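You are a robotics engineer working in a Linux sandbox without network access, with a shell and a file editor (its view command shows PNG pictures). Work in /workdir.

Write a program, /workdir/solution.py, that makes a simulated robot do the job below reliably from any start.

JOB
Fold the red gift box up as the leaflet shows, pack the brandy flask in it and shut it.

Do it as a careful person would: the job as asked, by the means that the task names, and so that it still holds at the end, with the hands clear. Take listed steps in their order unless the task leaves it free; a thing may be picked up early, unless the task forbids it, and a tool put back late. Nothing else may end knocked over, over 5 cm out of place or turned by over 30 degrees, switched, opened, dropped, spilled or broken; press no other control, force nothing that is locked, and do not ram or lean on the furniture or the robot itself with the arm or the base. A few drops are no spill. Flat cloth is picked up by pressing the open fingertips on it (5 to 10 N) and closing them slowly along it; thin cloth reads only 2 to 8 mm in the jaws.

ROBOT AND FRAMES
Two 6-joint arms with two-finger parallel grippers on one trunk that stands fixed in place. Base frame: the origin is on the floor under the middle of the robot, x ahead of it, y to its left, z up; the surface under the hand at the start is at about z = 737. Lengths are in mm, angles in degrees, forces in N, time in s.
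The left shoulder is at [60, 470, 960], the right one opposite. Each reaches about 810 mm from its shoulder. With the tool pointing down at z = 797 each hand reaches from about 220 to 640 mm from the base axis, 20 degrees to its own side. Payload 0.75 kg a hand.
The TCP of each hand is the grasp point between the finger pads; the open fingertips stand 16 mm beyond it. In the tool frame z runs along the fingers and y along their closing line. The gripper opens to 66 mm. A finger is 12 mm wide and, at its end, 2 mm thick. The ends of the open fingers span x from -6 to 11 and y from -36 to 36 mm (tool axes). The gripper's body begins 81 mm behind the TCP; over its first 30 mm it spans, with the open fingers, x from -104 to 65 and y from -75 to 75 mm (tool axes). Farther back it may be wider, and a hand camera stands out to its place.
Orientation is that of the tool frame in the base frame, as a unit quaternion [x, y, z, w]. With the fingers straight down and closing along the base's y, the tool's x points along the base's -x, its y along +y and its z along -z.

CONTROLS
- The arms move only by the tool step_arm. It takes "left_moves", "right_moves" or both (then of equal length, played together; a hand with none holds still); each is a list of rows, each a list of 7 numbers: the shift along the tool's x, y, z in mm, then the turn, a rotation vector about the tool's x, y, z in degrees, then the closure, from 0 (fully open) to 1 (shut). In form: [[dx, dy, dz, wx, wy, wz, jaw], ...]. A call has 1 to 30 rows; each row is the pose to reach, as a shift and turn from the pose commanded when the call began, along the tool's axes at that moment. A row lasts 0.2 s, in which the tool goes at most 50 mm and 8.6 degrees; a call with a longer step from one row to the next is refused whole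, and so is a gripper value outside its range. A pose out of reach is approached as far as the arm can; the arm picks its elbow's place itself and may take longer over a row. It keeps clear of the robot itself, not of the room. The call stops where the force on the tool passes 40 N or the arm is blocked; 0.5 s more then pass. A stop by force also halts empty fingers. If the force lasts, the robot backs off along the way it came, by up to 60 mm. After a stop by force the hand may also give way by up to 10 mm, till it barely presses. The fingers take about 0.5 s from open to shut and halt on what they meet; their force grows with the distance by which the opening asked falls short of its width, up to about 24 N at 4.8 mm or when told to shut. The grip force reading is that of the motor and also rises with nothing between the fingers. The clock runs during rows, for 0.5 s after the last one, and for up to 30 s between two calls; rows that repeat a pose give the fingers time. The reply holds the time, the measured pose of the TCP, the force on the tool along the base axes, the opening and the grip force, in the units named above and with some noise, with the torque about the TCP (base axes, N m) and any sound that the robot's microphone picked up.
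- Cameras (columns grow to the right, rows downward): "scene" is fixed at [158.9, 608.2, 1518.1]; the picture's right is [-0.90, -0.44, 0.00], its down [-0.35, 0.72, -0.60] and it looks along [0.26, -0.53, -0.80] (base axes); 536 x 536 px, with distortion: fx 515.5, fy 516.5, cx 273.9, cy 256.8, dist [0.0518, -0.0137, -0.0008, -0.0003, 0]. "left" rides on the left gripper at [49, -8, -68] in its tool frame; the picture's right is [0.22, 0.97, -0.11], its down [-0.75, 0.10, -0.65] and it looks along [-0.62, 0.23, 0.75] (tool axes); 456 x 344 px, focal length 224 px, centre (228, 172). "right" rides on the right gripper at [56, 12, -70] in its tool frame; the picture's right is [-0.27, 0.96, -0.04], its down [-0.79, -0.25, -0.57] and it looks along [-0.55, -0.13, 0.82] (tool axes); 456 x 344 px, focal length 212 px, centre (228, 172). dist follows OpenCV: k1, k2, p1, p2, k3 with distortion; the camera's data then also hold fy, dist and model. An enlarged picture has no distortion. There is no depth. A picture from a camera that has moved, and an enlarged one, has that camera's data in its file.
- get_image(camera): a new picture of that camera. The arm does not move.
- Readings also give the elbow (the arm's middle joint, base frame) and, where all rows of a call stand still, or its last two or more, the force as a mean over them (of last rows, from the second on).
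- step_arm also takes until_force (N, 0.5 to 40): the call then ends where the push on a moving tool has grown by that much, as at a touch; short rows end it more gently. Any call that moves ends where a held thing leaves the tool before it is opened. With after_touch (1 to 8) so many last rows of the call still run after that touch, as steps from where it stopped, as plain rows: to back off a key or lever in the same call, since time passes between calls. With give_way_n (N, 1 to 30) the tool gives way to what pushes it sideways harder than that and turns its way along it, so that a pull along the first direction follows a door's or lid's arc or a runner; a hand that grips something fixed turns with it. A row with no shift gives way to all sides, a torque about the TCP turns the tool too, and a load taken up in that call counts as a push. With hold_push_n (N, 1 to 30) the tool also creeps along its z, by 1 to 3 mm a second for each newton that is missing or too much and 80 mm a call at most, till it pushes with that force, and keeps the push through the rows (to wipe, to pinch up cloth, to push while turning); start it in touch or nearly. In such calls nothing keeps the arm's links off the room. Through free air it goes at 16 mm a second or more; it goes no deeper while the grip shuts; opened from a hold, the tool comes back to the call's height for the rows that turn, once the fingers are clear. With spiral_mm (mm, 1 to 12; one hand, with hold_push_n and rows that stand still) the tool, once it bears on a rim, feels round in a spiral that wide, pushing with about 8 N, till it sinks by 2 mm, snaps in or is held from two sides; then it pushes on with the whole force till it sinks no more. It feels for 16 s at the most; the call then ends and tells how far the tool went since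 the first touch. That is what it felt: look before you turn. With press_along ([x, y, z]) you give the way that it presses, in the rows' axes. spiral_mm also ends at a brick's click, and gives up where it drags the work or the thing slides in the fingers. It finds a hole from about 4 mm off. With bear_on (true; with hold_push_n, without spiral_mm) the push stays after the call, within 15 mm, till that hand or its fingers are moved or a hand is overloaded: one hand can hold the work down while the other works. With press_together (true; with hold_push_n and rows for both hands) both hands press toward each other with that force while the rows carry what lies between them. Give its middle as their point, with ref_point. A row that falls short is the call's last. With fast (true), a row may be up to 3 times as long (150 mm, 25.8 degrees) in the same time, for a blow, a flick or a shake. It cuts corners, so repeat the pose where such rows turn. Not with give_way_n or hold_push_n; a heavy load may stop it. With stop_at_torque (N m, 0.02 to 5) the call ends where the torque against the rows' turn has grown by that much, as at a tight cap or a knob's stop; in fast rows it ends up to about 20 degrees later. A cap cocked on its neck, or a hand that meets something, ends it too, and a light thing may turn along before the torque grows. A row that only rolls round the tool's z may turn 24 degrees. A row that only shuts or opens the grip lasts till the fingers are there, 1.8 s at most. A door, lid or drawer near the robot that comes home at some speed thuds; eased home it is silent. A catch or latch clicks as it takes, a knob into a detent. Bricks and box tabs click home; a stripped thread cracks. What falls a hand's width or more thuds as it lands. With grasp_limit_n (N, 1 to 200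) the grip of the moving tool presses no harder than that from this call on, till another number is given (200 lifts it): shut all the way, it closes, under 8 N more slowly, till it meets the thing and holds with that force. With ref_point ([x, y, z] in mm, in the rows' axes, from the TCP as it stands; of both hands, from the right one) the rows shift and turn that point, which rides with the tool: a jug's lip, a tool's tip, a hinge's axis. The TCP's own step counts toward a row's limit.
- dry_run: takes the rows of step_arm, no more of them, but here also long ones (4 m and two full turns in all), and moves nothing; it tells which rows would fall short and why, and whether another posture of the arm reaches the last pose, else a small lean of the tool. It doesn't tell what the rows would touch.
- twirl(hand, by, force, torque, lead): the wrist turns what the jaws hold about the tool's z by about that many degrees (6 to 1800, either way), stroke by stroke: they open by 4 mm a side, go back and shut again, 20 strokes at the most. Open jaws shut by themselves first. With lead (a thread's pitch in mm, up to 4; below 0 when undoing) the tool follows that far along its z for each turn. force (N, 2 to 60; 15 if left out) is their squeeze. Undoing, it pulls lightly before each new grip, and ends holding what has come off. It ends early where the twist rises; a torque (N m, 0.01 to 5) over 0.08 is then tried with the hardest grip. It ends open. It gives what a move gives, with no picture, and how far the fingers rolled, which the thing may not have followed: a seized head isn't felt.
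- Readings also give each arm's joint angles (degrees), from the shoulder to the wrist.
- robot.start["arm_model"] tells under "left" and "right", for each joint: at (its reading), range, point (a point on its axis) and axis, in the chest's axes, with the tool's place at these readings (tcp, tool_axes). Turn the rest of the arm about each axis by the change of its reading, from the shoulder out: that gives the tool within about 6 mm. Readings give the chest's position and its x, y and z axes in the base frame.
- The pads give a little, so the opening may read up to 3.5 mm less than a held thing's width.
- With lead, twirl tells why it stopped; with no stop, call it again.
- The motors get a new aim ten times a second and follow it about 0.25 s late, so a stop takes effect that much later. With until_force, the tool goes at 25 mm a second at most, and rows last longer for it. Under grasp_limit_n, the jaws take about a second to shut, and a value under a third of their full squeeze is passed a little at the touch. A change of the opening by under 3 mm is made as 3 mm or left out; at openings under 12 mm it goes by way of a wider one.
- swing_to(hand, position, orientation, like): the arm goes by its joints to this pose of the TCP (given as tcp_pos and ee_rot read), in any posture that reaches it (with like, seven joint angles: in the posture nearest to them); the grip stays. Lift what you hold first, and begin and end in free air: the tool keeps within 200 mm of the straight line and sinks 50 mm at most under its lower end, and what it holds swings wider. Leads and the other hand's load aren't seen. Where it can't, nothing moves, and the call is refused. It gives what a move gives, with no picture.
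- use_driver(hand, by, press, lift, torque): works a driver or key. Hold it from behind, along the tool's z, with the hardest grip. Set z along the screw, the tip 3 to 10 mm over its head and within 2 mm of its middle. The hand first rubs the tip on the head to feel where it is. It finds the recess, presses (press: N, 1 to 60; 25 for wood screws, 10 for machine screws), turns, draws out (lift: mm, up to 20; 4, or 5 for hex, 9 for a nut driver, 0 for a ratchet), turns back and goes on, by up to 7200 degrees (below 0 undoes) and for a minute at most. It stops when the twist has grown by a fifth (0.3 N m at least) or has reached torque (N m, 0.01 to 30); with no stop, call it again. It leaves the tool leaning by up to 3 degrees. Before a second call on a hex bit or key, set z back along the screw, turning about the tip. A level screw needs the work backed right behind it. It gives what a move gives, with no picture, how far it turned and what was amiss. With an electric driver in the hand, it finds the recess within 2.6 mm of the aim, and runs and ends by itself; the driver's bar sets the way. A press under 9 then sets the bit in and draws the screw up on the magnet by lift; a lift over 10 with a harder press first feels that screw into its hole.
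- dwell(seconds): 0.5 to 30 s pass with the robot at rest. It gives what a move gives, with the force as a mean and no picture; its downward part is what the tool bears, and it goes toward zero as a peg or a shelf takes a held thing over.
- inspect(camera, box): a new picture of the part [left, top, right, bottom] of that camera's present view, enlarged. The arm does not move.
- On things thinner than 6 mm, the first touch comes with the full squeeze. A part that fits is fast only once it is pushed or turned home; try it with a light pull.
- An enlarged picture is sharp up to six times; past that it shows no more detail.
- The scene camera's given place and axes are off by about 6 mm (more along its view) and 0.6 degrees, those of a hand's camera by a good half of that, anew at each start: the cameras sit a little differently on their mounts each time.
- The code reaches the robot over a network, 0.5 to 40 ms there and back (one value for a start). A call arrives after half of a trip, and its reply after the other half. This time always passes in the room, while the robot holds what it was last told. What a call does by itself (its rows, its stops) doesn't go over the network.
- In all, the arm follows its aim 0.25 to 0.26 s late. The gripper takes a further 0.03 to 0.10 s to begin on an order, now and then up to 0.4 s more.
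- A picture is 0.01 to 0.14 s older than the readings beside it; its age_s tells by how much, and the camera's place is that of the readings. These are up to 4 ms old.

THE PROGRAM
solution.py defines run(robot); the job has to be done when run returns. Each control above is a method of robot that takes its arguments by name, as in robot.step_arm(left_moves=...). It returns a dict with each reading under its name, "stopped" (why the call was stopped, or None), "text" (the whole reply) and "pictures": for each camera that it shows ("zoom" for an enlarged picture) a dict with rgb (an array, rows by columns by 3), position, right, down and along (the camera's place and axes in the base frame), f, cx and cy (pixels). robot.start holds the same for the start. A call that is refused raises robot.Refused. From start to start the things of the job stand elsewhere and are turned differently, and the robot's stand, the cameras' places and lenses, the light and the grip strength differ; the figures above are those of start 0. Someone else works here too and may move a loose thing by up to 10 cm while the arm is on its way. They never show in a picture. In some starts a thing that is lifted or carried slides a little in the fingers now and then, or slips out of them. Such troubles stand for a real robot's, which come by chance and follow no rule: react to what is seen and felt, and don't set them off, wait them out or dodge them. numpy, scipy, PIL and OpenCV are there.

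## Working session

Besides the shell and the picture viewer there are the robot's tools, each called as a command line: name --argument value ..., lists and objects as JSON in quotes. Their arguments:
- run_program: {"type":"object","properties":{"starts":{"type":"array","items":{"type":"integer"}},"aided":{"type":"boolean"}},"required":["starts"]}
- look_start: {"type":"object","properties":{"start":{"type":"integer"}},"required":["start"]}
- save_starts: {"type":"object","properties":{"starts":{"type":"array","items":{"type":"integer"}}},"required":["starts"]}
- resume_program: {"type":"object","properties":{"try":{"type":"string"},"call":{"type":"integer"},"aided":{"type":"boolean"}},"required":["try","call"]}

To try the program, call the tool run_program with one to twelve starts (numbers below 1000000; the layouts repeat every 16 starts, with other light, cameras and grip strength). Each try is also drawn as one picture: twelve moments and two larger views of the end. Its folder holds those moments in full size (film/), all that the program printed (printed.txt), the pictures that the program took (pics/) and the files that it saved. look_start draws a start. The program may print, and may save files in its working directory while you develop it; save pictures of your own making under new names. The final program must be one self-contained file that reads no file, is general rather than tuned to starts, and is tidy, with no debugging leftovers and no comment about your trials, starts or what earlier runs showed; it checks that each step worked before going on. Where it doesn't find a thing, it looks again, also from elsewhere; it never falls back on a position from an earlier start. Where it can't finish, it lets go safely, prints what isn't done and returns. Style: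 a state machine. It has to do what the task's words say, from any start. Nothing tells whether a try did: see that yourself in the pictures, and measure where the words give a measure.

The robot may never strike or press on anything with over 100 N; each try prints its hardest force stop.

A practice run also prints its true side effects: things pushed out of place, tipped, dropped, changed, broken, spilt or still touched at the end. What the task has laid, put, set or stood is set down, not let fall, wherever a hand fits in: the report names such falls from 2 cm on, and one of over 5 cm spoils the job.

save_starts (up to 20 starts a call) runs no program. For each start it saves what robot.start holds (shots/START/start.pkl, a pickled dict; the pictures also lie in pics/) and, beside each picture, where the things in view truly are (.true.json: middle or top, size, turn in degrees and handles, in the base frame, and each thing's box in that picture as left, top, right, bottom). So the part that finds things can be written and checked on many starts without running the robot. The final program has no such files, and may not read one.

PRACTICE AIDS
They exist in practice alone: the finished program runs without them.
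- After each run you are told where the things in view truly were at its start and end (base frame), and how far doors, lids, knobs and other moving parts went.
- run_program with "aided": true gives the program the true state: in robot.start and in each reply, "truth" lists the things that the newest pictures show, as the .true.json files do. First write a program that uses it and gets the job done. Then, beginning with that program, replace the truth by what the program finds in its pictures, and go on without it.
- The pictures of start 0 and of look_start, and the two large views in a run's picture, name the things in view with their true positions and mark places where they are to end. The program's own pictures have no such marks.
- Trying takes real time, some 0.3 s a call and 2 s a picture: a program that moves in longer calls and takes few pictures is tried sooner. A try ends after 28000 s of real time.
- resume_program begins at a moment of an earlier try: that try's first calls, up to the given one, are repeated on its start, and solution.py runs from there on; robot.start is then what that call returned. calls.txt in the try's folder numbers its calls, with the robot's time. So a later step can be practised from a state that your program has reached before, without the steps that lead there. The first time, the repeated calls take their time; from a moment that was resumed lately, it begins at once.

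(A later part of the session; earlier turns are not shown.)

```bash
cd /workdir && cat src/f_fold.py
```

```text
# ---------------------------------------------------------------- folding

GRIP_X = 25.          # where along the side flaps the hands take the blank
STEEP = 18.           # the tilt at which a fingertip meets a flat flap's edge at its very bottom
SET_TIME = 6.         # how long a crease is held so that it keeps its fold


def lower_finger(axes, gap):
    """From the lower fingertip to the point between the fingertips."""
    return axes[:, 1] * np.sign(axes[2, 1]) * gap / 2


def raised(way, height):
    return way._replace(tip=way.tip + UP * height)


def backed(way, distance):
    return way._replace(tip=way.tip - way.axes[:, 2] * distance)


def between(first, second, like):
    """The point, axes and gap that put the two fingertips at these places, with axes near the given ones."""
    across = (second - first) / norm(second - first) * np.sign((second - first) @ like[:, 1])
    flat = np.cross(across, like[:, 2])
    flat /= norm(flat)
    return (first + second) / 2, np.column_stack([flat, across, np.cross(flat, across)]), min(norm(second - first), OPEN)


def from_side(tilt):
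    """The tool pointing in from its own side, with one finger over the other."""
    return tool(-90, tilt, 90)


class Folder(Looker):
    """The hands' work on the card, told for the left hand and mirrored for the right one."""

    def go(self, hand, ways, step=10):
        self.rig.go(hand, [self.box.way(hand, *way) for way in ways], step)

    def go_both(self, ways, step=10):
        self.rig.move(step, **{hand: [self.box.way(hand, *way) for way in ways] for hand in HANDS})

    def ready(self, hand, axes, gap, point=(0, 230, 130)):
        self.rig.travel(**{hand: self.box.way(hand, point, axes, gap)})

    def withdraw(self, hand, *shifts, gap=None):
        """Stop pushing, then back away by each shift in turn."""
        aim = self.rig.aim(hand)
        self.rig.unsettle(hand)
        tips = self.rig.now(hand).tip + np.cumsum([(0, 0, 0), *shifts], 0) @ self.box.side_axes(hand).T
        self.rig.go(hand, [Way(tip, aim.axes, aim.gap if gap is None else gap) for tip in tips], 15)

    def lower_tip(self, hand):
        now = self.rig.now(hand)
        return self.box.local(hand, now.tip - lower_finger(now.axes, now.gap))

    def pinch(self, hand, *gaps):
        self.rig.grip(hand, *gaps, 0, 0)
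        if not .7 < self.rig.gap(hand) < 9:
            raise Trouble(f'the card is not flat between the fingers of the {hand} hand')

    def press_down(self, hand, spot):
        """Pin the flat blank with both fingertips, braced against the other hand."""
        self.rig.travel(**{hand: backed(raised(spot, 50), 70)})
        self.rig.go(hand, [raised(spot, 11)], 15)
        self.rig.go(hand, [spot._replace(push=self.box.side_axes(hand) @ push) for push in ((0, 0, 0), (0, 0, -15), (0, -4, -15))], 4)

    def spatula(self, reach, height, tilt=55, inward=0., upward=0.):
        """The open hand with its lower fingertip `reach` beyond the crease of the flat inner wall."""
        l, _, h = self.box.halves
        axes = from_side(tilt)
        return [GRIP_X, l + h + 4 + reach, height] + lower_finger(axes, OPEN), axes, OPEN, (0, -inward, upward)

    def flap_grip(self, angle, gap=0., lift=0.):
        """The hand on the inner wall of a side flap that is bent up by the angle."""
        l, _, h = self.box.halves
        axes = from_side(90 - angle)
        point = [GRIP_X, l + (h + 4) * cos(angle / 5) + 16 * cos(angle),
                 CARD / 2 + (h + 4) * sin(angle / 5) + 16 * sin(angle) + lift]
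        return point + lower_finger(axes, max(gap - CARD, 0)), axes, gap

    def rolled_grip(self, roll, height):
        l, _, h = self.box.halves
        return (GRIP_X, l + h + 20, height), ry(roll) @ from_side(90), 0

    def touch_flap(self, hand):
        """Set the lower fingertip on the table and slide it up to the side flap's edge; tell the table's height."""
        edge = self.box.size[2]
        self.go(hand, [self.spatula(edge + 11, 8, STEEP)], 12)
        self.rig.settle(hand)
        self.go(hand, [self.spatula(edge + 9, 1, STEEP, 0, -down) for down in (0, 5)], 3)
        table = self.lower_tip(hand)[2]
        self.go(hand, [self.spatula(edge + beyond, 1, STEEP, inward, -down) for beyond, inward, down in ((7, 0, 2), (1, 2, 2), (0, 4, 5))], 3)
        return table

    def scoop(self, hand):
        """Bend a flat side flap up by its edge until it keeps enough of a set for the lower finger to slide under it."""
        l, _, edge = self.box.halves

        def arc(angle, along, across=0., radius=edge):
            return self.spatula(radius * cos(angle), 2 + radius * sin(angle), STEEP,
                                along * cos(angle) + across * sin(angle), across * cos(angle) - along * sin(angle))

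        for bend in (34, 42, 50, 50, None):
            table = self.touch_flap(hand)
            self.go(hand, [self.spatula(edge - tilt / 50, 2, tilt, 6, -5) for tilt in np.linspace(STEEP, 50, 13)], 3)
            _, y, z = self.lower_tip(hand)
            if y < l + 2 * edge - 2 and z < table + 2.8:
                return
            self.go(hand, [self.spatula(edge + 4, 6, 40)], 6)
            if bend:
                self.touch_flap(hand)
                self.go(hand, [arc(a, 7, min(2, a / 8)) for a in np.linspace(0, bend, 9)] + [arc(bend, 7, 2)] * 8, 4)
                self.go(hand, [arc(bend, 0), arc(bend, 0, 0, edge + 10)], 6)
        raise Trouble(f'the {hand} hand did not get under the side flap')

    def pinch_flap(self, hand):
        edge = self.box.size[2]
        point, axes, gap, _ = self.spatula(edge + 10, 100)
        self.ready(hand, axes, gap, point)
        self.scoop(hand)
        self.go(hand, [self.spatula(edge - 12, 4.5), self.spatula(18, 7, 52), self.flap_grip(42, OPEN)], 4)
        self.go(hand, [self.flap_grip(42, gap) for gap in (50, 35, 20, 8, 0)])
        self.pinch(hand)

    def flap_release(self):
        edge = self.box.size[2]
        return ([self.flap_grip(42, gap) for gap in (12, 25, 40, 55, OPEN)]
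                + [self.spatula(25, 5, 48), self.spatula(edge + 15, 5, 48), self.spatula(edge + 25, 80, 48)])

    def slide_blank(self, hand, places):
        self.rig.go(hand, [place.way(hand, *self.flap_grip(42, lift=6)) for place in places], 12)
        self.box = places[-1]
        self.go(hand, [self.flap_grip(42)] + self.flap_release())

    def roll_blank(self):
        """With a side flap in each hand, roll the blank so that the table folds its long walls."""
        def roll(*stages):
            self.go_both([self.rolled_grip(*stage) for stage in stages], 12)

        self.go_both([self.flap_grip(42 * (1 - t), lift=100 * t) for t in np.linspace(.1, 1, 10)], 12)
        roll((0, 100), (-20, 100), (-45, 100), (-60, 88), (-70, 82), (-80, 76))
        self.rig.wait(SET_TIME)
        roll((-75, 110), (-45, 110), (0, 100), (30, 118), (60, 118), (90, 118), (120, 118), (150, 100), (180, 92))
        self.rig.wait(SET_TIME + 2)

    def lay_blank(self, place):
        """Roll the blank back from wherever it is, lay it at the place and let it go."""
        axes = self.rig.now('left').axes @ from_side(90).T
        roll = wrap(atan2(axes[0, 2], axes[0, 0]) - 50) + 50
        stages = [stage for stage in ((150, 100), (120, 118), (60, 118)) if stage[0] < roll] + [(0, 100)]
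        self.go_both([self.rolled_grip(*stage) for stage in stages], 12)
        self.box = place
        self.go_both([self.flap_grip(42 * (1 - t), lift=100 * t) for t in np.linspace(1, 0, 11)], 12)
        self.go_both(self.flap_release())

    def wall_grip(self, angle, height, press=0.):
        """The hand shut on the front wall, which stands at the angle."""
        l, w, _ = self.box.halves
        lean = ry(angle - 90)
        return [-w, l - 54, 0] + lean @ [0, 0, height], lean @ tool(-90, 30, 180), 0, (0, 0, -press)

    def take_front_wall(self, hand, place):
        """Pinch the front wall, set it upright and draw the box by it to the place."""
        h, angle = self.box.size[2], np.clip(self.box.angles['front'], 40, 90)
        point, axes, _, _ = self.wall_grip(max(angle, 85), 4 + (h - 32) * sin(angle))
        point = point + [-.35 * h * cos(angle), 0, 0]
        gap, swerve = (OPEN, -10) if 'front' in self.loose else (36, 0)
        self.ready(hand, axes, gap, point + [0, 130, 130])
        self.go(hand, [(point + away, axes, gap) for away in ([0, 30, 75], [swerve, 0, 35], 0)], 15)
        self.rig.grip(hand, *np.arange(gap - 11, 12, -10), 0, 0)
        height = self.lower_tip(hand)[2] + 3
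        upright = self.wall_grip(90, height)
        self.go(hand, [upright], 5)
        if self.rig.gap(hand) > 4:
            self.go(hand, [self.wall_grip(95, height - 3, 6), self.wall_grip(115, height - 1, 8), upright], 3)
        self.pinch(hand)
        self.box = place.folded({'front': 90})
        self.go(hand, [upright], 6)

    def leave_front_wall(self, hand, gap):
        self.withdraw(hand)
        self.rig.grip(hand, 12, 20, gap, gap)
        self.withdraw(hand, (0, gap / 2, 50), (-25, 100, 70))

    def wipe_ear(self, hand, end):
        """Fold the front (end -1) or back (end 1) ear far in, so that it springs back to a right angle."""
        l, w, _ = self.box.halves
        axes = tool(-97 if end < 0 else -73, 50, 90)

        def at(angle, push=0., away=(0, 0, 0)):
            point = np.add([w - 32 * sin(angle) + 7 * cos(angle), l - 3.1 + 32 * cos(angle) + 3 * sin(angle), 16], away)
            return point * [end, 1, 1], axes, 0, (-end * push * cos(angle), -push * sin(angle), 0)

        overhang = 6 + 36 * cos(self.box.angles['front' if end < 0 else 'back'])
        self.ready(hand, axes, 0)
        self.go(hand, [at(-22, 0, (overhang, 50, 40)), at(-22, 0, (overhang, 0, 0))], 15)
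        self.go(hand, [at(a, 1.2) for a in np.linspace(-10, 145 if end < 0 else 160, 17)], 6)
        self.rig.wait(SET_TIME)
        self.go(hand, [at(a) for a in range(150, 59, -15)] + [at(60, 0, (0, 70, 70))], 8)

    def on_lid(self, lid, point):
        """A point given as (behind the lid, Y, from the lid's hinge), with the lid at that angle."""
        _, w, h = self.box.halves
        return [w, 0, h + CARD / 2] + ry(-lid) @ point

    def on_tuck(self, lid, tuck, point):
        return self.on_lid(lid, [0, 0, self.box.size[1] - 2.7] + ry(-tuck) @ point)

    def tuck_grip(self, lid, tuck, gap=0., push=0., out=0.):
        axes = ry(-lid - tuck) @ tool(-90, 65, 0)
        point = self.on_tuck(lid, tuck, [0, self.box.halves[0] - 34, 22])
        return point - out * axes[:, 2], axes, gap, ry(-lid) @ [push, 0, 0]

    def fold_tuck(self, hand):
        """Take the tuck by its corner, bend the lid back out of the flask's way and roll the tuck over."""
        start = self.box.angles['lid'], self.box.angles['tuck']
        point, axes, gap, _ = self.tuck_grip(*start, 45, out=100)
        self.ready(hand, axes, gap, point)
        self.go(hand, [self.tuck_grip(*start, gap)])
        self.pinch(hand, 30, 15)
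        self.go(hand, [self.tuck_grip(*angles, push=3.5) for angles in np.linspace(start, (-60, 72), 7)[1:]]
                + [self.tuck_grip(-60, a, push=4) for a in (90, 107, 124)], 6)
        self.rig.wait(SET_TIME)
        self.go(hand, [self.tuck_grip(-60, 100, push=2), self.tuck_grip(-50, 80, push=1), self.tuck_grip(-35, 72)], 6)
        self.rig.grip(hand, 12, 16, 16)
        self.go(hand, [self.tuck_grip(-35, 72, 16, out=100)])

    def twist_wing(self, hand):
        """Pinch a wing and turn it round its crease, which puts no load on the lid's hinge."""
        l, lid = self.box.halves[0], self.box.angles['lid']

        def at(angle, gap=0., out=0.):
            axes = ry(-lid) @ rz(angle) @ tool(-90, 56, 180)
            return self.on_lid(lid, [0, l - 10.8, 52] + rz(angle) @ [0, 19, 0]) - out * axes[:, 2], axes, gap

        start = self.box.angles[hand + ' wing']
        point, axes, gap = at(0, 40, 100)
        self.ready(hand, axes, gap, point)
        self.go(hand, [at(start, 40, 60), at(start, 40)])
        self.pinch(hand, 30, 15)
        self.go(hand, [at(a) for a in np.linspace(start, 104, 14)])
        self.rig.wait(SET_TIME)
        self.go(hand, [at(a) for a in (90, 75, 58)])
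        self.rig.grip(hand, 12, 16, 16)
        self.go(hand, [at(58, 16, 60), at(30, 16, 60), at(0, 16, 60)])

    def wing_guides(self, lid, out=0., inward=0.):
        """Both hands on the wings.  The left hand's spare finger is behind the lid, the right one's on the tuck."""
        l, w, h = self.box.halves
        behind, above = ry(-lid) @ tool(-120, 70, 0), ry(-lid) @ tool(-90, 56, 90) @ ry(.3 * lid)
        fork = self.on_lid(lid, [-9, l - 20 + out, 1.4 * w - lid / 8])
        prong = self.on_lid(lid, [7 - .6 * h, l - 31, 2 * w - 21 + lid / 20]) - 1.3 * out * above[:, 2]
        return {'left': self.box.way('left', fork, behind, 28, ry(-lid) @ [0, -inward, 0]),
                'right': self.box.way('right', prong, above, 50, ry(-lid) @ [0, -inward, -inward])}

    def tip_lid(self, step, *stages):
        self.rig.move(step, **{hand: [self.wing_guides(*stage)[hand] for stage in stages] for hand in HANDS})
        self.rig.settle(*HANDS)

    def guide_wings(self):
        """Press both wings in and tip the lid forward until they are between the side walls; the box may slide meanwhile."""
        start = min(self.box.angles['lid'], 20)
        self.rig.travel(**self.wing_guides(start, 85))
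        self.tip_lid(10, (start, 35))
        self.glance()
        self.tip_lid(3, (start, 20), (start + 2, 10, .8), (start + 6, 0, 1.6))
        for lid in (-5, 20, 38, 54):
            if lid > start + 10:
                self.glance({'lid': max(lid - 22, start), 'left wing': 100, 'right wing': 100})
                self.tip_lid(3, *((a, 0, 1.6) for a in np.linspace(max(lid - 22, start), lid, 4)[1:]))
        self.glance({'lid': 54})

    def set_lid(self):
        """With one fingertip on the left wall, bend the lid on until it stays far enough forward to keep the wings in."""
        l, w, h = self.box.halves

        def planted(lid, press=7.):
            lower = np.r_[self.on_lid(62, [-21, l - 8, 1.4 * w - 7])[:2], h + 6]
            upper = self.on_lid(lid, [3, l - 25, 1.4 * w - 7])
            return self.box.way('left', *between(lower, upper, ry(-60) @ tool(-120, 70, 0)), (0, 0, -press))

        self.rig.unsettle(*HANDS)
        self.rig.move(3, left=[planted(61, 0), planted(64), planted(70), planted(77)],
                      right=[self.wing_guides(56, out)['right'] for out in (5, 10, 24, 45)])
        self.withdraw('right', (0, 40, 30))
        self.rig.settle('left')
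        self.rig.wait(SET_TIME)
        self.withdraw('left', (8, 3, 16))
        self.withdraw('left', (4, 20, 14), (3, 55, 40), gap=36)

    def backstop(self, away=(0, 0, 0), press=0.):
        return np.add([self.box.halves[1] + 1, 15, 2], away), tool(-115, 49, 90), 0, (0, 0, -press)

    def back_up(self, hand):
        """Stand the closed fingers behind the middle of the back wall, so that the box cannot slide away."""
        point, axes, gap, _ = self.backstop((20, self.box.halves[0] + 50, 70))
        self.ready(hand, axes, gap, point)
        self.go(hand, [self.backstop((16, 10, 14))], 15)
        self.rig.settle(hand)
        self.go(hand, [self.backstop((8, 0, 5)), self.backstop((0, 0, 3)), self.backstop(press=9)], 3)

    def lid_fork(self, front, rear, push):
        """The hand over the lid, given by its two fingertips."""
        across = rear - front
        axes = ry(-atan2(across[2], across[0])) @ tool(-90, 15, 180)
        return (front + rear) / 2 + [0, -10, 0] - 6 * axes[:, 0], axes, norm(across), push

    def astride(self, lid, along=0., down=0., out=0., depth=1.):
        """One fingertip on the tuck and one on the lid, pushing along the lid and down on it."""
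        _, width, h = self.box.size
        tips = self.on_tuck(lid, 116, [1.5, 0, depth * (h - 20)]), self.on_lid(lid, [2.5, 0, width + 24 - 1.35 * h])
        return self.lid_fork(*(tips + ry(-lid) @ [out / 10, 0, out]), ry(-lid) @ [-down, 0, -along])

    def insert_tuck(self, hand):
        """Slide the fork over the fold between lid and tuck, and carry it down until the tuck is behind the front wall."""
        start, astride = self.box.angles['lid'], self.astride
        self.go(hand, [astride(start, out=60)], 15)
        self.rig.settle(hand)
        self.go(hand, [astride(start, out=24), astride(start, 3, out=16), astride(start, 4.5)], 3)
        for lid in (58, 64, 70, 76):
            self.rig.settle(hand)
            self.go(hand, [astride(lid - 5, 4, 2.2), astride(lid, 4, 2.2)], 5)
        self.rig.unsettle(hand)
        self.go(hand, [astride(76, 1, 2.5), astride(78, 1, 2.5, depth=.25)], 2)

    def press_lid(self, hand):
        def pressing(lid, push, above=0.):
            rear = self.on_lid(lid, [2.5 + above, 0, self.box.size[1] - self.box.size[2] + 16.3])
            return self.lid_fork(rear + [-50, 0, 4], rear, (0, 0, -push))

        if self.lower_tip(hand)[2] > 120:
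            self.go(hand, [pressing(80, 0, 45)])
        self.go(hand, [pressing(80, 3)], 3)
        self.go(hand, [pressing(90, 5), pressing(90, 10)], 3)
        self.rig.wait(SET_TIME)
        self.withdraw(hand, (-5, 10, 40), (0, 120, 60))

    def fork(self, inner, outer, push=(0, 0)):
        """The hand over a side wall, leaning away from the lid, given by its fingertips as (beyond the wall, height)."""
        l, w, _ = self.box.halves
        inner, outer = np.array(inner, float), np.array(outer, float)
        across, middle = outer - inner, (outer + inner) / 2
        tilt = atan2(-across[1], across[0])
        axes = ry(-29 + .62 * tilt) @ tool(-90, tilt, 90)
        return (45 - w - tilt / 6, l + middle[0], middle[1]), axes, norm(across), (0, *push)

    def spade(self, y, z, push=(0, 0), gap=OPEN):
        """The hand at a side flap, given by its lower fingertip as (beyond the wall, height)."""
        axes = tool(-90 + min(10, z / 3), 55, 90)
        return [-18, self.box.halves[0] + y, z] + lower_finger(axes, gap), axes, gap, (0, *push)

    def under_side(self, angle, radius, gap=OPEN):
        return self.spade(radius * cos(angle) + 2 * sin(angle), 2 + radius * sin(angle), (-2.7 * sin(angle), 2.7 * cos(angle)), gap)

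    def kink_side(self, hand):
        """Stand the side flap up, then fold it like a knee so that the crease at the wall's top keeps a deep set."""
        h, at = self.box.size[2], self.spade

        def edge(y, z, push):
            return at(y * h - 17, h + z, push, 40)

        point, axes, gap, _ = at(2 * h + 20, 90)
        self.ready(hand, axes, gap, point)
        self.go(hand, [at(2 * h + 16, 14)], 15)
        self.go(hand, [at(2 * h + 10, 3), at(2 * h, 3), at(2 * h - 12, 7, (0, 2)), at(38, 7, (0, 2))]
                + [self.under_side(a, 32) for a in (15, 30, 45, 60)], 5)
        self.go(hand, [at(18, h + 5, (-2, 0)), at(0, h + 28, (-2, 0)), at(-30, h + 22, (-2, -1)), at(-h, h + 14, (-1, -2)),
                       edge(-1.04, 15, (-1, -2)), edge(-.45, 21, (0, -2)), edge(0, 20, (.5, -2.5)), edge(.45, 11, (1, -3)),
                       edge(.55, -2, (1, -4)), edge(.27, -13, (1.5, -5))], 5)
        self.rig.wait(SET_TIME)
        self.go(hand, [edge(.3, 13, (0, 0)), at(0, 2 * h), at(2 * h, 2 * h)], 8)

    def raise_side(self, hand):
        """Lift the kinked flap from outside, the upper fingertip on its inner wall and the lower one under its outer wall."""
        h = self.box.size[2]
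        gap, start = .85 * h, max(self.box.angles[hand + ' outer'] - 15, 5)
        low = 2 + (h - 14) * sin(start)
        point, axes, _, _ = self.spade(2 * h, 2 * h, gap=gap)
        self.ready(hand, axes, gap, point)
        self.go(hand, [self.spade(2 * h, low + 12, gap=gap)], 12)
        self.go(hand, [self.spade(1.4 * h, low + 6, gap=gap), self.spade(h + 8, low + 2, (-2, -1), gap),
                       self.spade(h - 6, low + 2, (-2.5, -1), gap)], 4)
        self.go(hand, [self.under_side(a, h - 14, gap) for a in np.linspace(start + 20, 75, 4)]
                + [self.spade(3, h - 10, (-2.5, 0), gap)], 4)

    def straddle_side(self, hand):
        """Come down over a side wall that stands but is not latched."""
        h = self.box.size[2]
        point, axes, gap, _ = self.fork((-35, h + 16), (11, h - 10))
        self.ready(hand, axes, gap, np.add(point, (-10, 50, 80)))
        self.go(hand, [(point, axes, gap)])

    def roll_side(self, hand):
        """Roll the inner wall over the ears, the outer finger keeping the outer wall upright."""
        h = self.box.size[2]
        self.go(hand, [self.fork((-33, h + 12), (3, h - 10), (-2, 0))], 5)
        self.go(hand, [self.fork((-33, h + 2), (5, h - 14), (0, -2)), self.fork((-33, h - 15), (5, h - 25), (1, -3)),
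                       self.fork((-30, h - 31), (5, h - 33), (1, -3))], 5)

    def latch_side(self, hand):
        """Knead the double wall until its tab drops into the slot."""
        h = self.box.size[2]

        def clamp(sway=0., press=0.):
            return self.fork((sway - 3.01, h - 33), (sway - 3, h - 33), (0, -press))

        self.rig.grip(hand, 30, 24, 18, *[12] * 10, 0, 0, 0)
        self.go(hand, [clamp(0, 3)], 3)
        if not 5 < self.rig.gap(hand) < 28:
            raise Trouble(f'the {hand} inner wall did not roll over')
        for _ in range(8):
            self.rig.grip(hand, 12, 12, 16, 16, 20, 20, 26, 26, 0, 0, 0, 0)
            self.go(hand, [clamp(sway, 20) for sway in (8, -8, 8, -8, 0)] + [clamp()], 5)
            if 'click' in self.rig.heard:
                break
        self.rig.grip(hand, 12, 12, 16, 16, 20, 20, 30, 30)
        self.withdraw(hand, (-15, 0, 50), (-10, 30, 30))

    def press_home(self, hand):
        l, _, h = self.box.halves
        axes = ry(-8) @ tool(-90, 3, 0)
        self.ready(hand, axes, 40, (-20, l + 70, h + 90))
        self.go(hand, [((-8, l - 6, h + 15), axes, 40)], 15)
        self.rig.settle(hand)
        self.go(hand, [((-8, l - 6, h + 5), axes, 40), ((-8, l - 6, h + 5), axes, 40, (0, 0, -21))], 4)
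        self.withdraw(hand, (0, 0, 25), (-10, 70, 60))
```

```bash
cd /workdir && cat src/e_look.py src/g_plan.py; cat t26.py t16.py
```

```text
# ---------------------------------------------------------------- looking

WHOLE_TABLE = np.array([425, 25, TABLE_Z]) + BLOCK_GRID * [275, 425, 0]
RESTING = {'left': np.array([25., -15, 105, 0, 90, 0]), 'right': np.array([15., -15, 105, 0, 90, 0])}
# heading, tilt, roll and distance of the camera's line of sight
TABLE_STATIONS = ((0, 15, 0, 400), (-90, 15, 0, 400))
BLANK_STATIONS = ((-90, 5, -40, 330), (-100, 30, 0, 240), (-80, 50, 0, 340), (-110, 50, 50, 320), (-60, 35, 60, 300),
                  (-90, 5, 90, 220), (-90, 30, 90, 380), (-90, 55, 100, 350), (-100, 50, 180, 320), (-70, 25, 160, 260))
BOX_STATIONS = (((-78, 42, 0, 380), (-60, 42, 0, 400), (-60, 55, 30, 480), (-78, 25, 0, 400)),
                ((-60, 42, 0, 420), (-78, 42, 0, 420), (-60, 55, 30, 480), (-78, 25, 0, 400)),
                ((-95, 50, 0, 400), (-60, 55, 30, 480), (-78, 25, 0, 400)))


class Looker:
    """Keeps what is believed about the things on the table up to date."""

    def __init__(self, robot):
        self.rig = Rig(robot)
        self.eyes = {camera: Eye(camera, robot.start, self.rig.arms.get(camera)) for camera in (*HANDS, 'scene')}
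        self.first_views = [self.view(camera, robot.start['pictures'][camera]) for camera in self.eyes]
        self.box = self.flask = self.leaflet = self.table = None
        self.loose = [crease for crease in CREASES if crease.endswith(('outer', 'inner'))]

    def view(self, camera, picture):
        """A picture just taken, without the parts that the arms hide."""
        view = self.eyes[camera].view(picture, self.rig.joints(camera) if camera in HANDS else None)
        for hand in HANDS:
            view.hide(self.rig.bulk(hand)[-10 if hand == camera else 0:])
        return view

    def picture(self, camera, points=None):
        """A new view; given some points, it is enlarged on them."""
        box = None if points is None else self.eyes[camera].frame(self.rig.joints(camera) if camera in HANDS else None, points)
        if box is None:
            return self.view(camera, self.rig.call('get_image', camera=camera)['pictures'][camera])
        return self.view(camera, self.rig.call('inspect', camera=camera, box=box)['pictures']['zoom'])

    def viewpoint(self, hand, target, heading, tilt, roll, distance):
        """A pose from which the hand's camera sees the target past the fingers, kept over the near part of the table."""
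        side = SIDE[hand]
        spot = target * [1, side, 1] - distance * tool(heading, tilt, 0)[:, 2]
        spot = np.clip(spot, [260, -20, TABLE_Z + 200], [380, 420, TABLE_Z + 400]) * [1, side, 1]
        eye = self.eyes[hand]
        axes = tool(side * heading, tilt, side * roll)
        axes = Rotation.align_vectors([target - spot], [axes @ eye.sight])[0].as_matrix() @ axes
        return Way(spot + axes @ (TCP_TO_TIP - eye.mount[0]), axes, OPEN)

    def rest(self, *hands):
        self.rig.travel(**{hand: Way(*self.rig.arms[hand].pose(RESTING[hand]), OPEN) for hand in hands})

    def tour(self, hand):
        """Pictures of the blank and the table from many postures of one arm."""
        middle = self.box.origin + rz(self.box.yaw) @ [40, 0, 0]
        own_side = np.array([380., 230. * SIDE[hand], TABLE_Z])
        views = []
        for target, stations in ((own_side, TABLE_STATIONS), (middle, BLANK_STATIONS)):
            for station in stations:
                way = self.viewpoint(hand, target, *station)
                if self.rig.arms[hand].ease(way) > 0:
                    self.rig.travel(**{hand: way})
                    self.rig.wait(.5)
                    views.append(self.picture(hand))
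                    if len(views) % 4 == 1:
                        views.append(self.picture('scene', middle + BLOCK_GRID * [230, 230, 0]))
        self.rest(hand)
        return views

    def survey(self):
        """Find everything on the table, and the robot's own errors with it."""
        for hand in HANDS:
            self.rig.swing(hand, RESTING[hand])
        views = [self.picture('scene', WHOLE_TABLE)]
        self.box = find_blank(views + self.first_views) or find_blank(self.look_round())
        if self.box is None:
            raise Trouble('the flat box was not found')
        views += self.tour('left') + self.tour('right')
        self.box, misses = calibrate(views, self.eyes, self.box)
        for camera, eye in self.eyes.items():
            if sum(view.eye is eye and np.sum(np.abs(miss) < 1) > 40 for view, miss in misses.items()) < (5 if eye.arm else 1):
                raise Trouble(f'the pictures of the {camera} camera do not agree')
        z = self.box.origin[2]
        self.flask, self.leaflet, self.table = find_flask(views, z), find_leaflet(views, z), find_table(views, self.box)

    def look_round(self):
        """Pictures of the whole table from both hands."""
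        views = []
        for hand in HANDS:
            for x, y in ((300, 250), (550, 250), (550, 0), (300, 0)):
                self.face(hand, np.array([x, y * SIDE[hand], TABLE_Z]), (-60, 30, 0, 400), (-90, 30, 0, 400))
                views.append(self.picture(hand))
            self.rest(hand)
        return views

    def face(self, hand, target, *stations):
        """Turn the hand's camera on the target from the first station that is within easy reach."""
        ways = [self.viewpoint(hand, target, *station) for station in stations]
        self.rig.travel(**{hand: max(ways, key=lambda way: min(self.rig.arms[hand].ease(way), 5))})
        self.rig.wait(.5)

    def measure(self, views, expected):
        """The box as the views show it, or None if it does not fit them."""
        for unsure, strictness in ((expected, 6), (self.loose, 1.2)):
            box = measure_box(views, self.box.folded(expected), self.loose, unsure)
            seen, missed = agreement(views, box)
            if seen > 40 + strictness * missed:
                return box
        return None

    def glance(self, expected=(), cameras=(*HANDS, 'scene')):
        """Measure the box with the arms where they are; the creases named should now stand at about those angles."""
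        points = self.box.folded(expected).rim().points
        box = self.measure([self.picture(camera, points) for camera in cameras], dict(expected))
        self.box = box or self.box.folded(expected)
        return box is not None

    def look(self, hand, expected=()):
        """Turn a free hand's camera on the box and measure it; if it does not fit, search for it from other sides."""
        for stations in BOX_STATIONS:
            self.face(hand, self.box.origin + self.box.side_axes(hand) @ [20, 20, self.box.angles['back'] / 2], *stations)
            if self.glance(expected, (hand, 'scene')):
                return
            self.box = search_box([self.picture(hand), self.picture('scene', WHOLE_TABLE)], self.box)
            expected = {crease: self.box.angles[crease] for crease in (*self.loose, *dict(expected))}
        raise Trouble('the box was not recognised')

    def glance_at_flask(self, hand):
        """Measure the flask's place finely from where the hand is; it is None if it is not about there."""
        self.rig.wait(.5)
        self.flask = find_flask([self.picture(hand)], self.box.origin[2], self.flask)

    def look_at_flask(self, hand):
        """Find the flask again from above, however it may have been turned."""
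        self.face(hand, self.flask.origin, (-90, 5, 0, 300), (-60, 15, 0, 300), (-90, 30, 0, 340))
        views, z = [self.picture(hand)], self.box.origin[2]
        rough = find_flask(views, z)
        self.flask = rough and find_flask(views, z, rough)

# ---------------------------------------------------------------- planning

GYRATION = 115.       # the lever with which the table's friction resists a turn of the flat blank
STIFF_REACH = 260.    # nearer to its base than this, an arm is too stiff to feel along the table
Grip = namedtuple('Grip', 'hand flip tilt along')


def flask_way(flask, grip, gap):
    return Way(flask.origin + rz(flask.yaw) @ [grip.along, 0, 11], tool(flask.yaw + grip.flip, grip.tilt, 180), gap)


def flask_points(flask):
    return flask.origin + (BLOCK_GRID[1::3, [1, 0, 2]] * [63, 27, 0]) @ rz(flask.yaw).T


def gap_between(points, others):
    return cdist(points[:, :2], others[:, :2]).min()


def bearing(hand, point):
    return atan2(*(point - shoulder(hand))[1::-1])


class Planner(Folder):
    """Chooses places and grips that are within reach and clear of everything."""

    def ease(self, hand, *ways):
        return self.rig.arms[hand].ease(*ways)

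    def on_table(self, points):
        """How far the outermost of the points is inside the table's edge."""
        cells = np.int32(np.round((points[:, :2] - [TABLE_X[0, 0], TABLE_Y[0, 0]]) / CELL))
        return self.table[tuple(np.clip(cells, 0, np.array(self.table.shape) - 1).T)].min()

    def off_leaflet(self, points):
        """How far the nearest of the points is from the leaflet's foot and all that is behind it."""
        x, y, _ = ((points - self.leaflet.origin) @ rz(self.leaflet.yaw)).T
        return np.maximum(-x - 8, np.abs(y) - LEAFLET_WIDTH / 2).min()

    def work_place(self, flat):
        """Where the blank is best rolled, or the box best worked on: midway between the arms, as far as there is room."""
        l, w, h = self.box.halves
        front = np.array([[-h - 20, 60, 0], [-h - 20, -60, 0]] if flat else [[-w, l, 0], [-w, -l, 0]])

        def cost(place):
            rear = Box(place.origin, 0, place.size).rim().points if flat else place.origin + [[w + 110, l + 40, 0]]
            return (norm(place.origin[:2] - ([335, 0] if flat else [302 + w, 15])) + 3 * max(0, 10 - self.on_table(place.origin + front))
                    + 5 * max(0, 22 - self.off_leaflet(rear)))

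        return min((self.box.moved(x, y, 0) for x in range(285, 385, 5) for y in range(-30, 31, 15)), key=cost)

    def pin_spot(self, blank, hand):
        """Where the hand can best pin the blank, and how easy that is."""
        spots = [blank.way(hand, (GRIP_X - .7 * blank.angles['back'], y, 7), tool(heading, 45, 0), 60 - y / 5)
                 for y in (0, 70, 130) for heading in (-90, -60, -120, -150)]
        eases = [min(self.ease(hand, spot, backed(raised(spot, 50), 70)), 18) for spot in spots]
        return spots[np.argmax(eases)], max(eases)

    def scoop_ease(self, blank, hand):
        edge = blank.size[2]
        ways = (self.spatula(edge + 10, 100), self.spatula(edge + 8, 1, STEEP), self.spatula(edge, 1), self.flap_grip(42))
        tip = blank.way(hand, *ways[1]).tip
        ease = min(self.ease(hand, *(blank.way(hand, *way) for way in ways)), self.on_table(tip[None]),
                   (norm((tip - shoulder(hand))[:2]) - STIFF_REACH) / 4)
        return min(ease, self.pin_spot(blank, OTHER[hand])[1]) if ease > 0 else ease

    def slide_route(self, hand):
        """The places through which the hand can best slide the blank to where it is rolled."""
        start, goal = (np.r_[place.origin[:2], place.yaw] for place in (self.box, self.work_place(True)))
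        routes = []
        for detour in product((0, -25, -50), (0, -40, 40), (0, -12, 12)):
            middle = (start + goal) / 2 + detour
            places = [self.box.moved(*place) for place in (*np.linspace(start, middle, 5)[1:], *np.linspace(middle, goal, 5)[1:])]
            ease = self.ease(hand, *(place.way(hand, *self.flap_grip(42, lift=6)) for place in places))
            crowding = sum(max(0, 20 - self.off_leaflet(place.rim().points)) for place in places)
            routes.append((min(ease, 12) - crowding / 3 - norm(detour) / 100, places))
        return max(routes, key=lambda route: route[0])[1]

    def nudge_route(self):
        """A hand and the way on which it pushes the blank's edge, so that a side flap comes within easy reach."""
        rim, routes = self.box.rim(), []
        middle, crowded = rim.points.mean(0), min(self.off_leaflet(rim.points), 10)
        for point, outward in zip(rim.points[::5], rim.outward[::5]):
            if gap_between((point + 30 * outward)[None], rim.points) < 27 or on_blank(
                    self.box.size, *self.box.local('left', point + 30 * outward)[:2]):
                continue
            hand = min(HANDS, key=lambda hand: norm(point - shoulder(hand)))
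            tilt = np.clip((norm(point - shoulder(hand)) - 480) / 3, 0, 45)
            axes = turn(np.cross(outward, UP) * max(20 - tilt, 0)) @ tool(bearing(hand, point), tilt, 180)
            lever = point - middle
            spin = np.degrees(np.cross(outward, lever)[2] / (GYRATION ** 2 + lever @ lever))
            place, tip = self.box, point
            ways, room = [Way(tip + 16 * outward, axes, 0), Way(tip + 4 * outward, axes, 0, -UP)], 20
            for distance in range(25, 151, 25):
                tip = tip - 25 * rz(spin * distance) @ outward
                turned = rz(spin * distance)
                place = place.moved(*(tip + turned @ (self.box.origin - point))[:2], self.box.yaw + spin * distance)
                ways.append(Way(tip + turned @ outward * 4, axes, 0, -UP))
                room = min(room, self.off_leaflet(place.rim().points) - crowded + 15, self.on_table(place.origin[None]) - 50,
                           self.on_table(np.array([ways[0].tip, tip])), self.ease(hand, ways[0], ways[-1]) + 5)
                if room < 10:
                    break
                gain = min(room, max(self.scoop_ease(place, scooper) for scooper in HANDS))
                routes.append((gain - norm([*(place.origin[:2] - [340, 0]), 4 * place.yaw]) / 30, hand, list(ways)))
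        if not routes:
            raise Trouble('the flat box lies out of reach')
        return max(routes, key=lambda route: route[0])[1:]

    def shutting_ease(self, hand):
        other = OTHER[hand]
        return min(self.ease(hand, *(self.box.way(hand, *self.astride(lid)) for lid in (50, 64, 76))),
                   self.ease(other, self.box.way(other, *self.backstop((16, 10, 14)))) + 5)

    def grip_ease(self, flask, grip):
        way = flask_way(flask, grip, OPEN)
        return min(self.ease(grip.hand, backed(way, 90), way), self.off_leaflet(hand_points(*way[:3])),
                   hand_distance(*way[:3], self.box.rim().points) + 10)

    def carrying_ease(self, flask, goal, grip):
        ways = [blend(flask_way(flask, grip, 54), flask_way(goal, grip, 54), t) for t in np.linspace(0, 1, 7)]
        return self.ease(grip.hand, *ways, backed(ways[-1], 90))

    def packing_grip(self, flask):
        """How easily, and by which grip, the right hand can bring the flask to the box."""
        beside = np.array([330, -225, flask.origin[2]])
        return max((min(self.grip_ease(flask, grip), self.carrying_ease(flask, Place(beside, 90 - grip.flip), grip)), grip)
                   for grip in (Grip('right', flip, 20, -15) for flip in (0, 180)))

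    def flask_room(self, flask):
        """How far the flask lies from where the hands and the blank go."""
        x, y, _ = (flask_points(flask) - self.rolling.origin).T
        room = np.minimum(np.maximum(x - 125, np.abs(y) - 345), np.maximum(x - 290, np.abs(y) - 180)).min()
        return min(room, gap_between(flask_points(flask), self.box.rim().points) - 40)

    def parking_move(self):
        """A grip and a place that bring the flask out of the way, or at least toward the right hand."""
        z, rim = self.box.origin[2], self.box.rim().points
        spots = [np.array([x, y, z]) for x in range(300, 600, 20) for y in range(-460, 0, 30)]
        places = [Place(spot, bearing('right', spot) + yaw) for spot in spots for yaw in range(-90, 90, 30)]
        merits = []
        for place in places:
            points = flask_points(place)
            if min(self.on_table(points), self.off_leaflet(points), gap_between(points, rim)) > 25:
                merits.append((min(self.packing_grip(place)[0], 15) + min(self.flask_room(place), 20) / 2, place))
        grips = [Grip(*grip) for grip in product(HANDS, (0, 180), (0, 20, 40, 54), (-15, -40))]
        grip = max(grips, key=lambda grip: min(self.grip_ease(self.flask, grip), 12) + 10 * (grip.hand == 'right')
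                   - grip.tilt / 20 + grip.along / 8)
        least = min(self.ease(grip.hand, flask_way(self.flask, grip, 54)) - 2, 5)
        for _, place in sorted(merits, key=lambda merit: -merit[0]):
            for goal in (place, Place(place.origin, place.yaw + 180)):
                if self.carrying_ease(self.flask, goal, grip) >= least:
                    return grip, goal
        raise Trouble('there is no place to put the flask aside')


from t16 import *
j=job('077_start170',min(n for n in (int(f.split('_')[-1][:-4]) for f in glob.glob('runs/077_start170/mark_*')) if n>0))
print(j.leaflet,j.flask); print((j.table[60:125:8,38:130:10]).round())
from lib import *
import os; cw=os.getcwd(); os.chdir('/tmp'); exec(open('/workdir/dev.py').read(),globals()); os.chdir(cw)
def job(d,n):
    j=Dev.__new__(Dev); j.rig=Rig(FakeRobot); _,D,j.rig.arms=loads(open(f'runs/{d}/mark_{n}.pkl','rb').read()); j.__dict__.update(D); return j
if __name__=='__main__':
  j=job('071_start4',320); h=j.box.size[2]; print(j.box.origin,j.box.yaw,[j.rig.arms[k].offsets for k in HANDS])
  for x,y,yaw in ((*j.box.origin[:2],j.box.yaw),(357,15,0),(357,15,-5),(357,15,5)):
    b=j.box.moved(x,y,yaw)
    for hand in HANDS:
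        w=b.way(hand,*j.fork((-3.01,h-34),(-3,h-34))); print(round(x),hand,j.rig.arms[hand].solve(w.tip,w.axes))
def pic_view(j,d,name):
    """a stored, not enlarged hand picture as a calibrated view"""
    p=json.load(open(f'runs/{d}/pics/{name}.json')); cam=name.split('_')[1]; p['rgb']=cv2.imread(f'runs/{d}/pics/{name}.png')[...,::-1]
    pos,ax=picture_pose(p); e=j.eyes[cam]; A=ax@e.mount[1].T
    return e.view(p,inverse(cam,pos-A@e.mount[0],A))
```

```bash
cd /workdir && cat dev.py | head -120; ls runs/077_start170 runs/077_start170/pics | head -100
```

```text
# ---- development hooks
import pickle, base64, traceback, sys, copy, zlib, io
np.set_printoptions(precision=0,suppress=True,linewidth=200)
LOG=open('log.txt','w'); FULL=open('full.txt','w')
def log(*a): print(*a,file=LOG,flush=True); print(*a,file=FULL,flush=True)
TRUTH={'front wall':'front','back wall':'back','lid':'lid','tuck flap':'tuck'}
for _h in HANDS: TRUTH.update({f'{_h} {a}':f'{_h} {b}' for a,b in (('front ear','front ear'),('back ear','back ear'),('lid wing','wing'),('outer wall','outer'),('wall top','top'),('inner wall','inner'))})
ab=lambda n:''.join(w[0] for w in n.split()) if ' ' in n else n
class _U(pickle.Unpickler):
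    def persistent_load(s,n): return globals()[n]
class _P(pickle.Pickler):
    def persistent_id(s,o): return o.__name__ if isinstance(o,type) and o.__name__ in('Box','Arm','Eye','View','Place','Way','Grip','Rig') else None
def dumps(o): f=io.BytesIO(); _P(f).dump(o); return zlib.compress(f.getvalue())
def loads(b): return _U(io.BytesIO(zlib.decompress(b))).load()
class Counting:
    def __init__(s,r,n=0): s.r=r; s.n=n; s.start=r.start; s.Refused=r.Refused; s.pics=0
    def __getattr__(s,k):
        def f(**a):
            s.n+=1; rep=getattr(s.r,k)(**a); s.pics+=k in('get_image','inspect')
            ex=[l[:170] for l in rep['text'].split('\n') if l and not l.startswith(('left_','right_','chest','time','left joints','right joints'))]
            if ex and k not in('get_image','inspect'): log('  TEXT',s.n,ex)
            return rep
        return f
class Dev(Job):
    shots=[]; looks=[]; gauge=None; known={}
    def hook(s):
        call=s.rig.call
        def logged(name,**a):
            r=call(name,**a); T,A=s.truth(); s.known={**s.known,**A,**{k:T[k] for k in('','brandy flask') if k in T}}
            if name in('step_arm','dwell') and a.get('seconds',9)>.5:
                f=sys._getframe(1)
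                while isinstance(f.f_locals.get('self'),Rig) or f.f_code.co_name in('go','go_both','roll'): f=f.f_back
                if f.f_code.co_name not in('tour','rest','face'): print(s.rig.robot.n,f'{f.f_code.co_name}+{f.f_lineno-f.f_code.co_firstlineno}',s.status(),file=FULL,flush=True)
            return r
        s.rig.call=logged
    def truth(s):
        T={t['name'].replace('red gift box','').strip():t for t in s.rig.reading.get('truth',[])}
        return T,{TRUTH[n]:t['now'] for n,t in T.items() if n in TRUTH}
    def true_place(s,t,yaw=90):
        o,c,d=s.gauge; return (*(o+rz(d)@(t['centre']-c))[:2],float(wrap(t['yaw']+yaw+d)))
    def status(s):
        T,A=s.truth(); b=T.get(''); old=s.__dict__.setdefault('shown',{}); new={n:a for n,a in A.items() if abs(a-old.get(n,0))>2.5}; old.update(new)
        d=f"{np.array(s.true_place(b))-[*s.box.origin[:2],s.box.yaw]} t{b['tilt']}" if b and s.gauge else ''
        return ' '.join([*(f"{ab(n)}={a:.0f}" for n,a in sorted(new.items())),' '.join(d.replace('.','').split()),
            *[h[0]+" "+",".join(f"{v:.0f}" for v in (s.rig.now(h).tip-s.rig.aim(h).tip)@s.box.side_axes(h))+f" g{s.rig.gap(h):.0f}" for h in HANDS if False],
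            *[h[0]+" "+",".join(f"{v:.0f}" for v in s.box.local(h,s.rig.now(h).tip))+f" g{s.rig.gap(h):.0f} F{norm(np.array(s.rig.reading[h+'_ft_force'])):.0f}" for h in HANDS if s.box and s.box.local(h,s.rig.now(h).tip)[2]<215]])
    def survey(s):
        super().survey(); b=s.known.get('')
        if b: s.gauge=(s.box.origin.copy(),np.array(b['centre']),s.box.yaw-b['yaw']-90)
        log('box',s.box.origin,round(s.box.yaw),s.box.size,'flask',s.flask and (s.flask.origin[:2],s.flask.yaw),'leaf',s.leaflet.origin[:2],s.leaflet.yaw,'edge',5*np.argmax(s.table[:,130]>0))
        s.first_views=[]
    def measure(s,views,ex):
        t=s.box.moved(*s.true_place(s.known[''])).folded(ex) if s.gauge and '' in s.known else None
        if t: t.angles.update({k:v for k,v in s.known.items() if k in TRUTH.values() and (k in s.truth()[1] or abs(v-t.angles.get(k,0))<25)})
        s.looks.append((s.state,s.rig.robot.pics,[(n,v.joints) for v in views for n,e in s.eyes.items() if e is v.eye],{h:(s.rig.joints(h),s.rig.gap(h)) for h in HANDS},s.box.folded(ex),(ex,list(s.loose)),copy.deepcopy(t),list(s.truth()[1])))
        open('looks.pkl','wb').write(dumps((s.eyes,s.looks)))
        b=super().measure(views,ex); g=b and agreement(views,b); n=len(s.looks)-1
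        if b is None: log(f'   look{n} NO FIT')
        elif t:
            e=np.r_[b.origin[:2]-t.origin[:2],b.yaw-t.yaw]; bad=[f'{ab(k)}:{b.angles[k]:.0f}/{v:.0f}' for k,v in s.truth()[1].items() if k in s.loose and abs(v-b.angles[k])>(8 if 'inner' in k else 4)]
            (log if bad or np.abs(e).max()>3 else partial(print,file=FULL))(f'   look{n} err',g,e,*bad)
        else: print(f'   look{n}',g,b.origin[:2],round(b.yaw),*[f'{ab(k)}={v:.0f}' for k,v in b.angles.items() if abs(v-s.box.angles[k])>3 or k in ex],file=FULL,flush=True)
        return t if USE_TRUTH else b
    def snap(s,tag):
        v=s.picture('scene',s.box.origin+[0,0,50]+BLOCK_GRID*[110,150,50]); im=cv2.resize(v.rgb[...,::-1],(320,320),interpolation=cv2.INTER_AREA); o=(255*(im/255)**.8).astype('uint8').copy()
        cv2.putText(o,tag,(4,16),0,.5,(255,0,0),2); s.shots.append(o)
        S=s.shots+[o*0]*(-len(s.shots)%5); cv2.imwrite('sheet.png',np.vstack([np.hstack(S[i:i+5]) for i in range(0,len(S),5)]))
    def mark(s):
        d={k:v for k,v in s.__dict__.items() if k!='rig'}
        open(f'mark_{s.rig.robot.n}.pkl','wb').write(dumps((s.rig.robot.n,d,s.rig.arms))); log(f'#{s.rig.robot.n}',s.state)
def run(robot):
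    if RESUME: j=Dev.__new__(Dev); j.rig=Rig(Counting(robot)); j.rig.robot.n,d,j.rig.arms=loads(base64.b64decode(RESUME)); j.__dict__.update(d)
    else: j=Dev(Counting(robot)); j.state=next(iter(STATES))
    j.hook()
    try:
        for _ in range(40):
            j.mark()
            if j.state in(None,STOP) or j.visits[j.state]>=MOST_VISITS or len(TROUBLES)>=MAXT: break
            state=j.state; j.advance()
            if j.box: j.snap(state)
    except Exception: log([l.strip().split(', in ')[-1] for l in traceback.format_exc().split(chr(10)) if ", in " in l][1:],traceback.format_exc().split(chr(10))[-2]); j.snap('error')
TROUBLES=[]
def _wrap(f):
    def g(j):
        try: return f(j)
        except Trouble as t:
            TROUBLES.append(t); log('  TROUBLE',j.rig.robot.n,[l.strip().split(', in ')[-1] for l in traceback.format_exc().split(chr(10)) if ", in " in l][1:5],str(t)[:110]); j.snap('trouble'); raise
    return g
for _k in STATES: STATES[_k]=_wrap(STATES[_k])
runs/077_start170:
calls.txt
film
film.png
full.txt
log.txt
looks.pkl
mark_0.pkl
mark_108.pkl
mark_117.pkl
mark_81.pkl
mark_90.pkl
mark_99.pkl
pics
printed.txt
sheet.png
solution.py

runs/077_start170/pics:
000_left.json
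000_left.png
000_right.json
000_right.png
000_scene.json
000_scene.png
003_zoom.json
003_zoom.png
009_left.json
009_left.png
010_zoom.json
010_zoom.png
016_left.json
016_left.png
019_left.json
019_left.png
023_left.json
023_left.png
024_zoom.json
024_zoom.png
027_left.json
027_left.png
031_left.json
031_left.png
035_left.json
035_left.png
036_zoom.json
036_zoom.png
039_left.json
039_left.png
043_left.json
043_left.png
047_left.json
047_left.png
048_zoom.json
048_zoom.png
052_left.json
052_left.png
058_right.json
058_right.png
059_zoom.json
059_zoom.png
065_right.json
065_right.png
072_right.json
072_right.png
079_right.json
079_right.png
080_zoom.json
080_zoom.png
084_right.json
084_right.png
087_right.json
087_right.png
091_right.json
091_right.png
092_zoom.json
092_zoom.png
095_right.json
095_right.png
099_right.json
099_right.png
101_zoom.json
101_zoom.png
103_zoom.json
103_zoom.png
108_zoom.json
108_zoom.png
109_zoom.json
109_zoom.png
112_zoom.json
112_zoom.png
113_zoom.json
113_zoom.png
118_zoom.json
118_zoom.png
119_zoom.json
119_zoom.png
122_zoom.json
122_zoom.png
123_zoom.json
```

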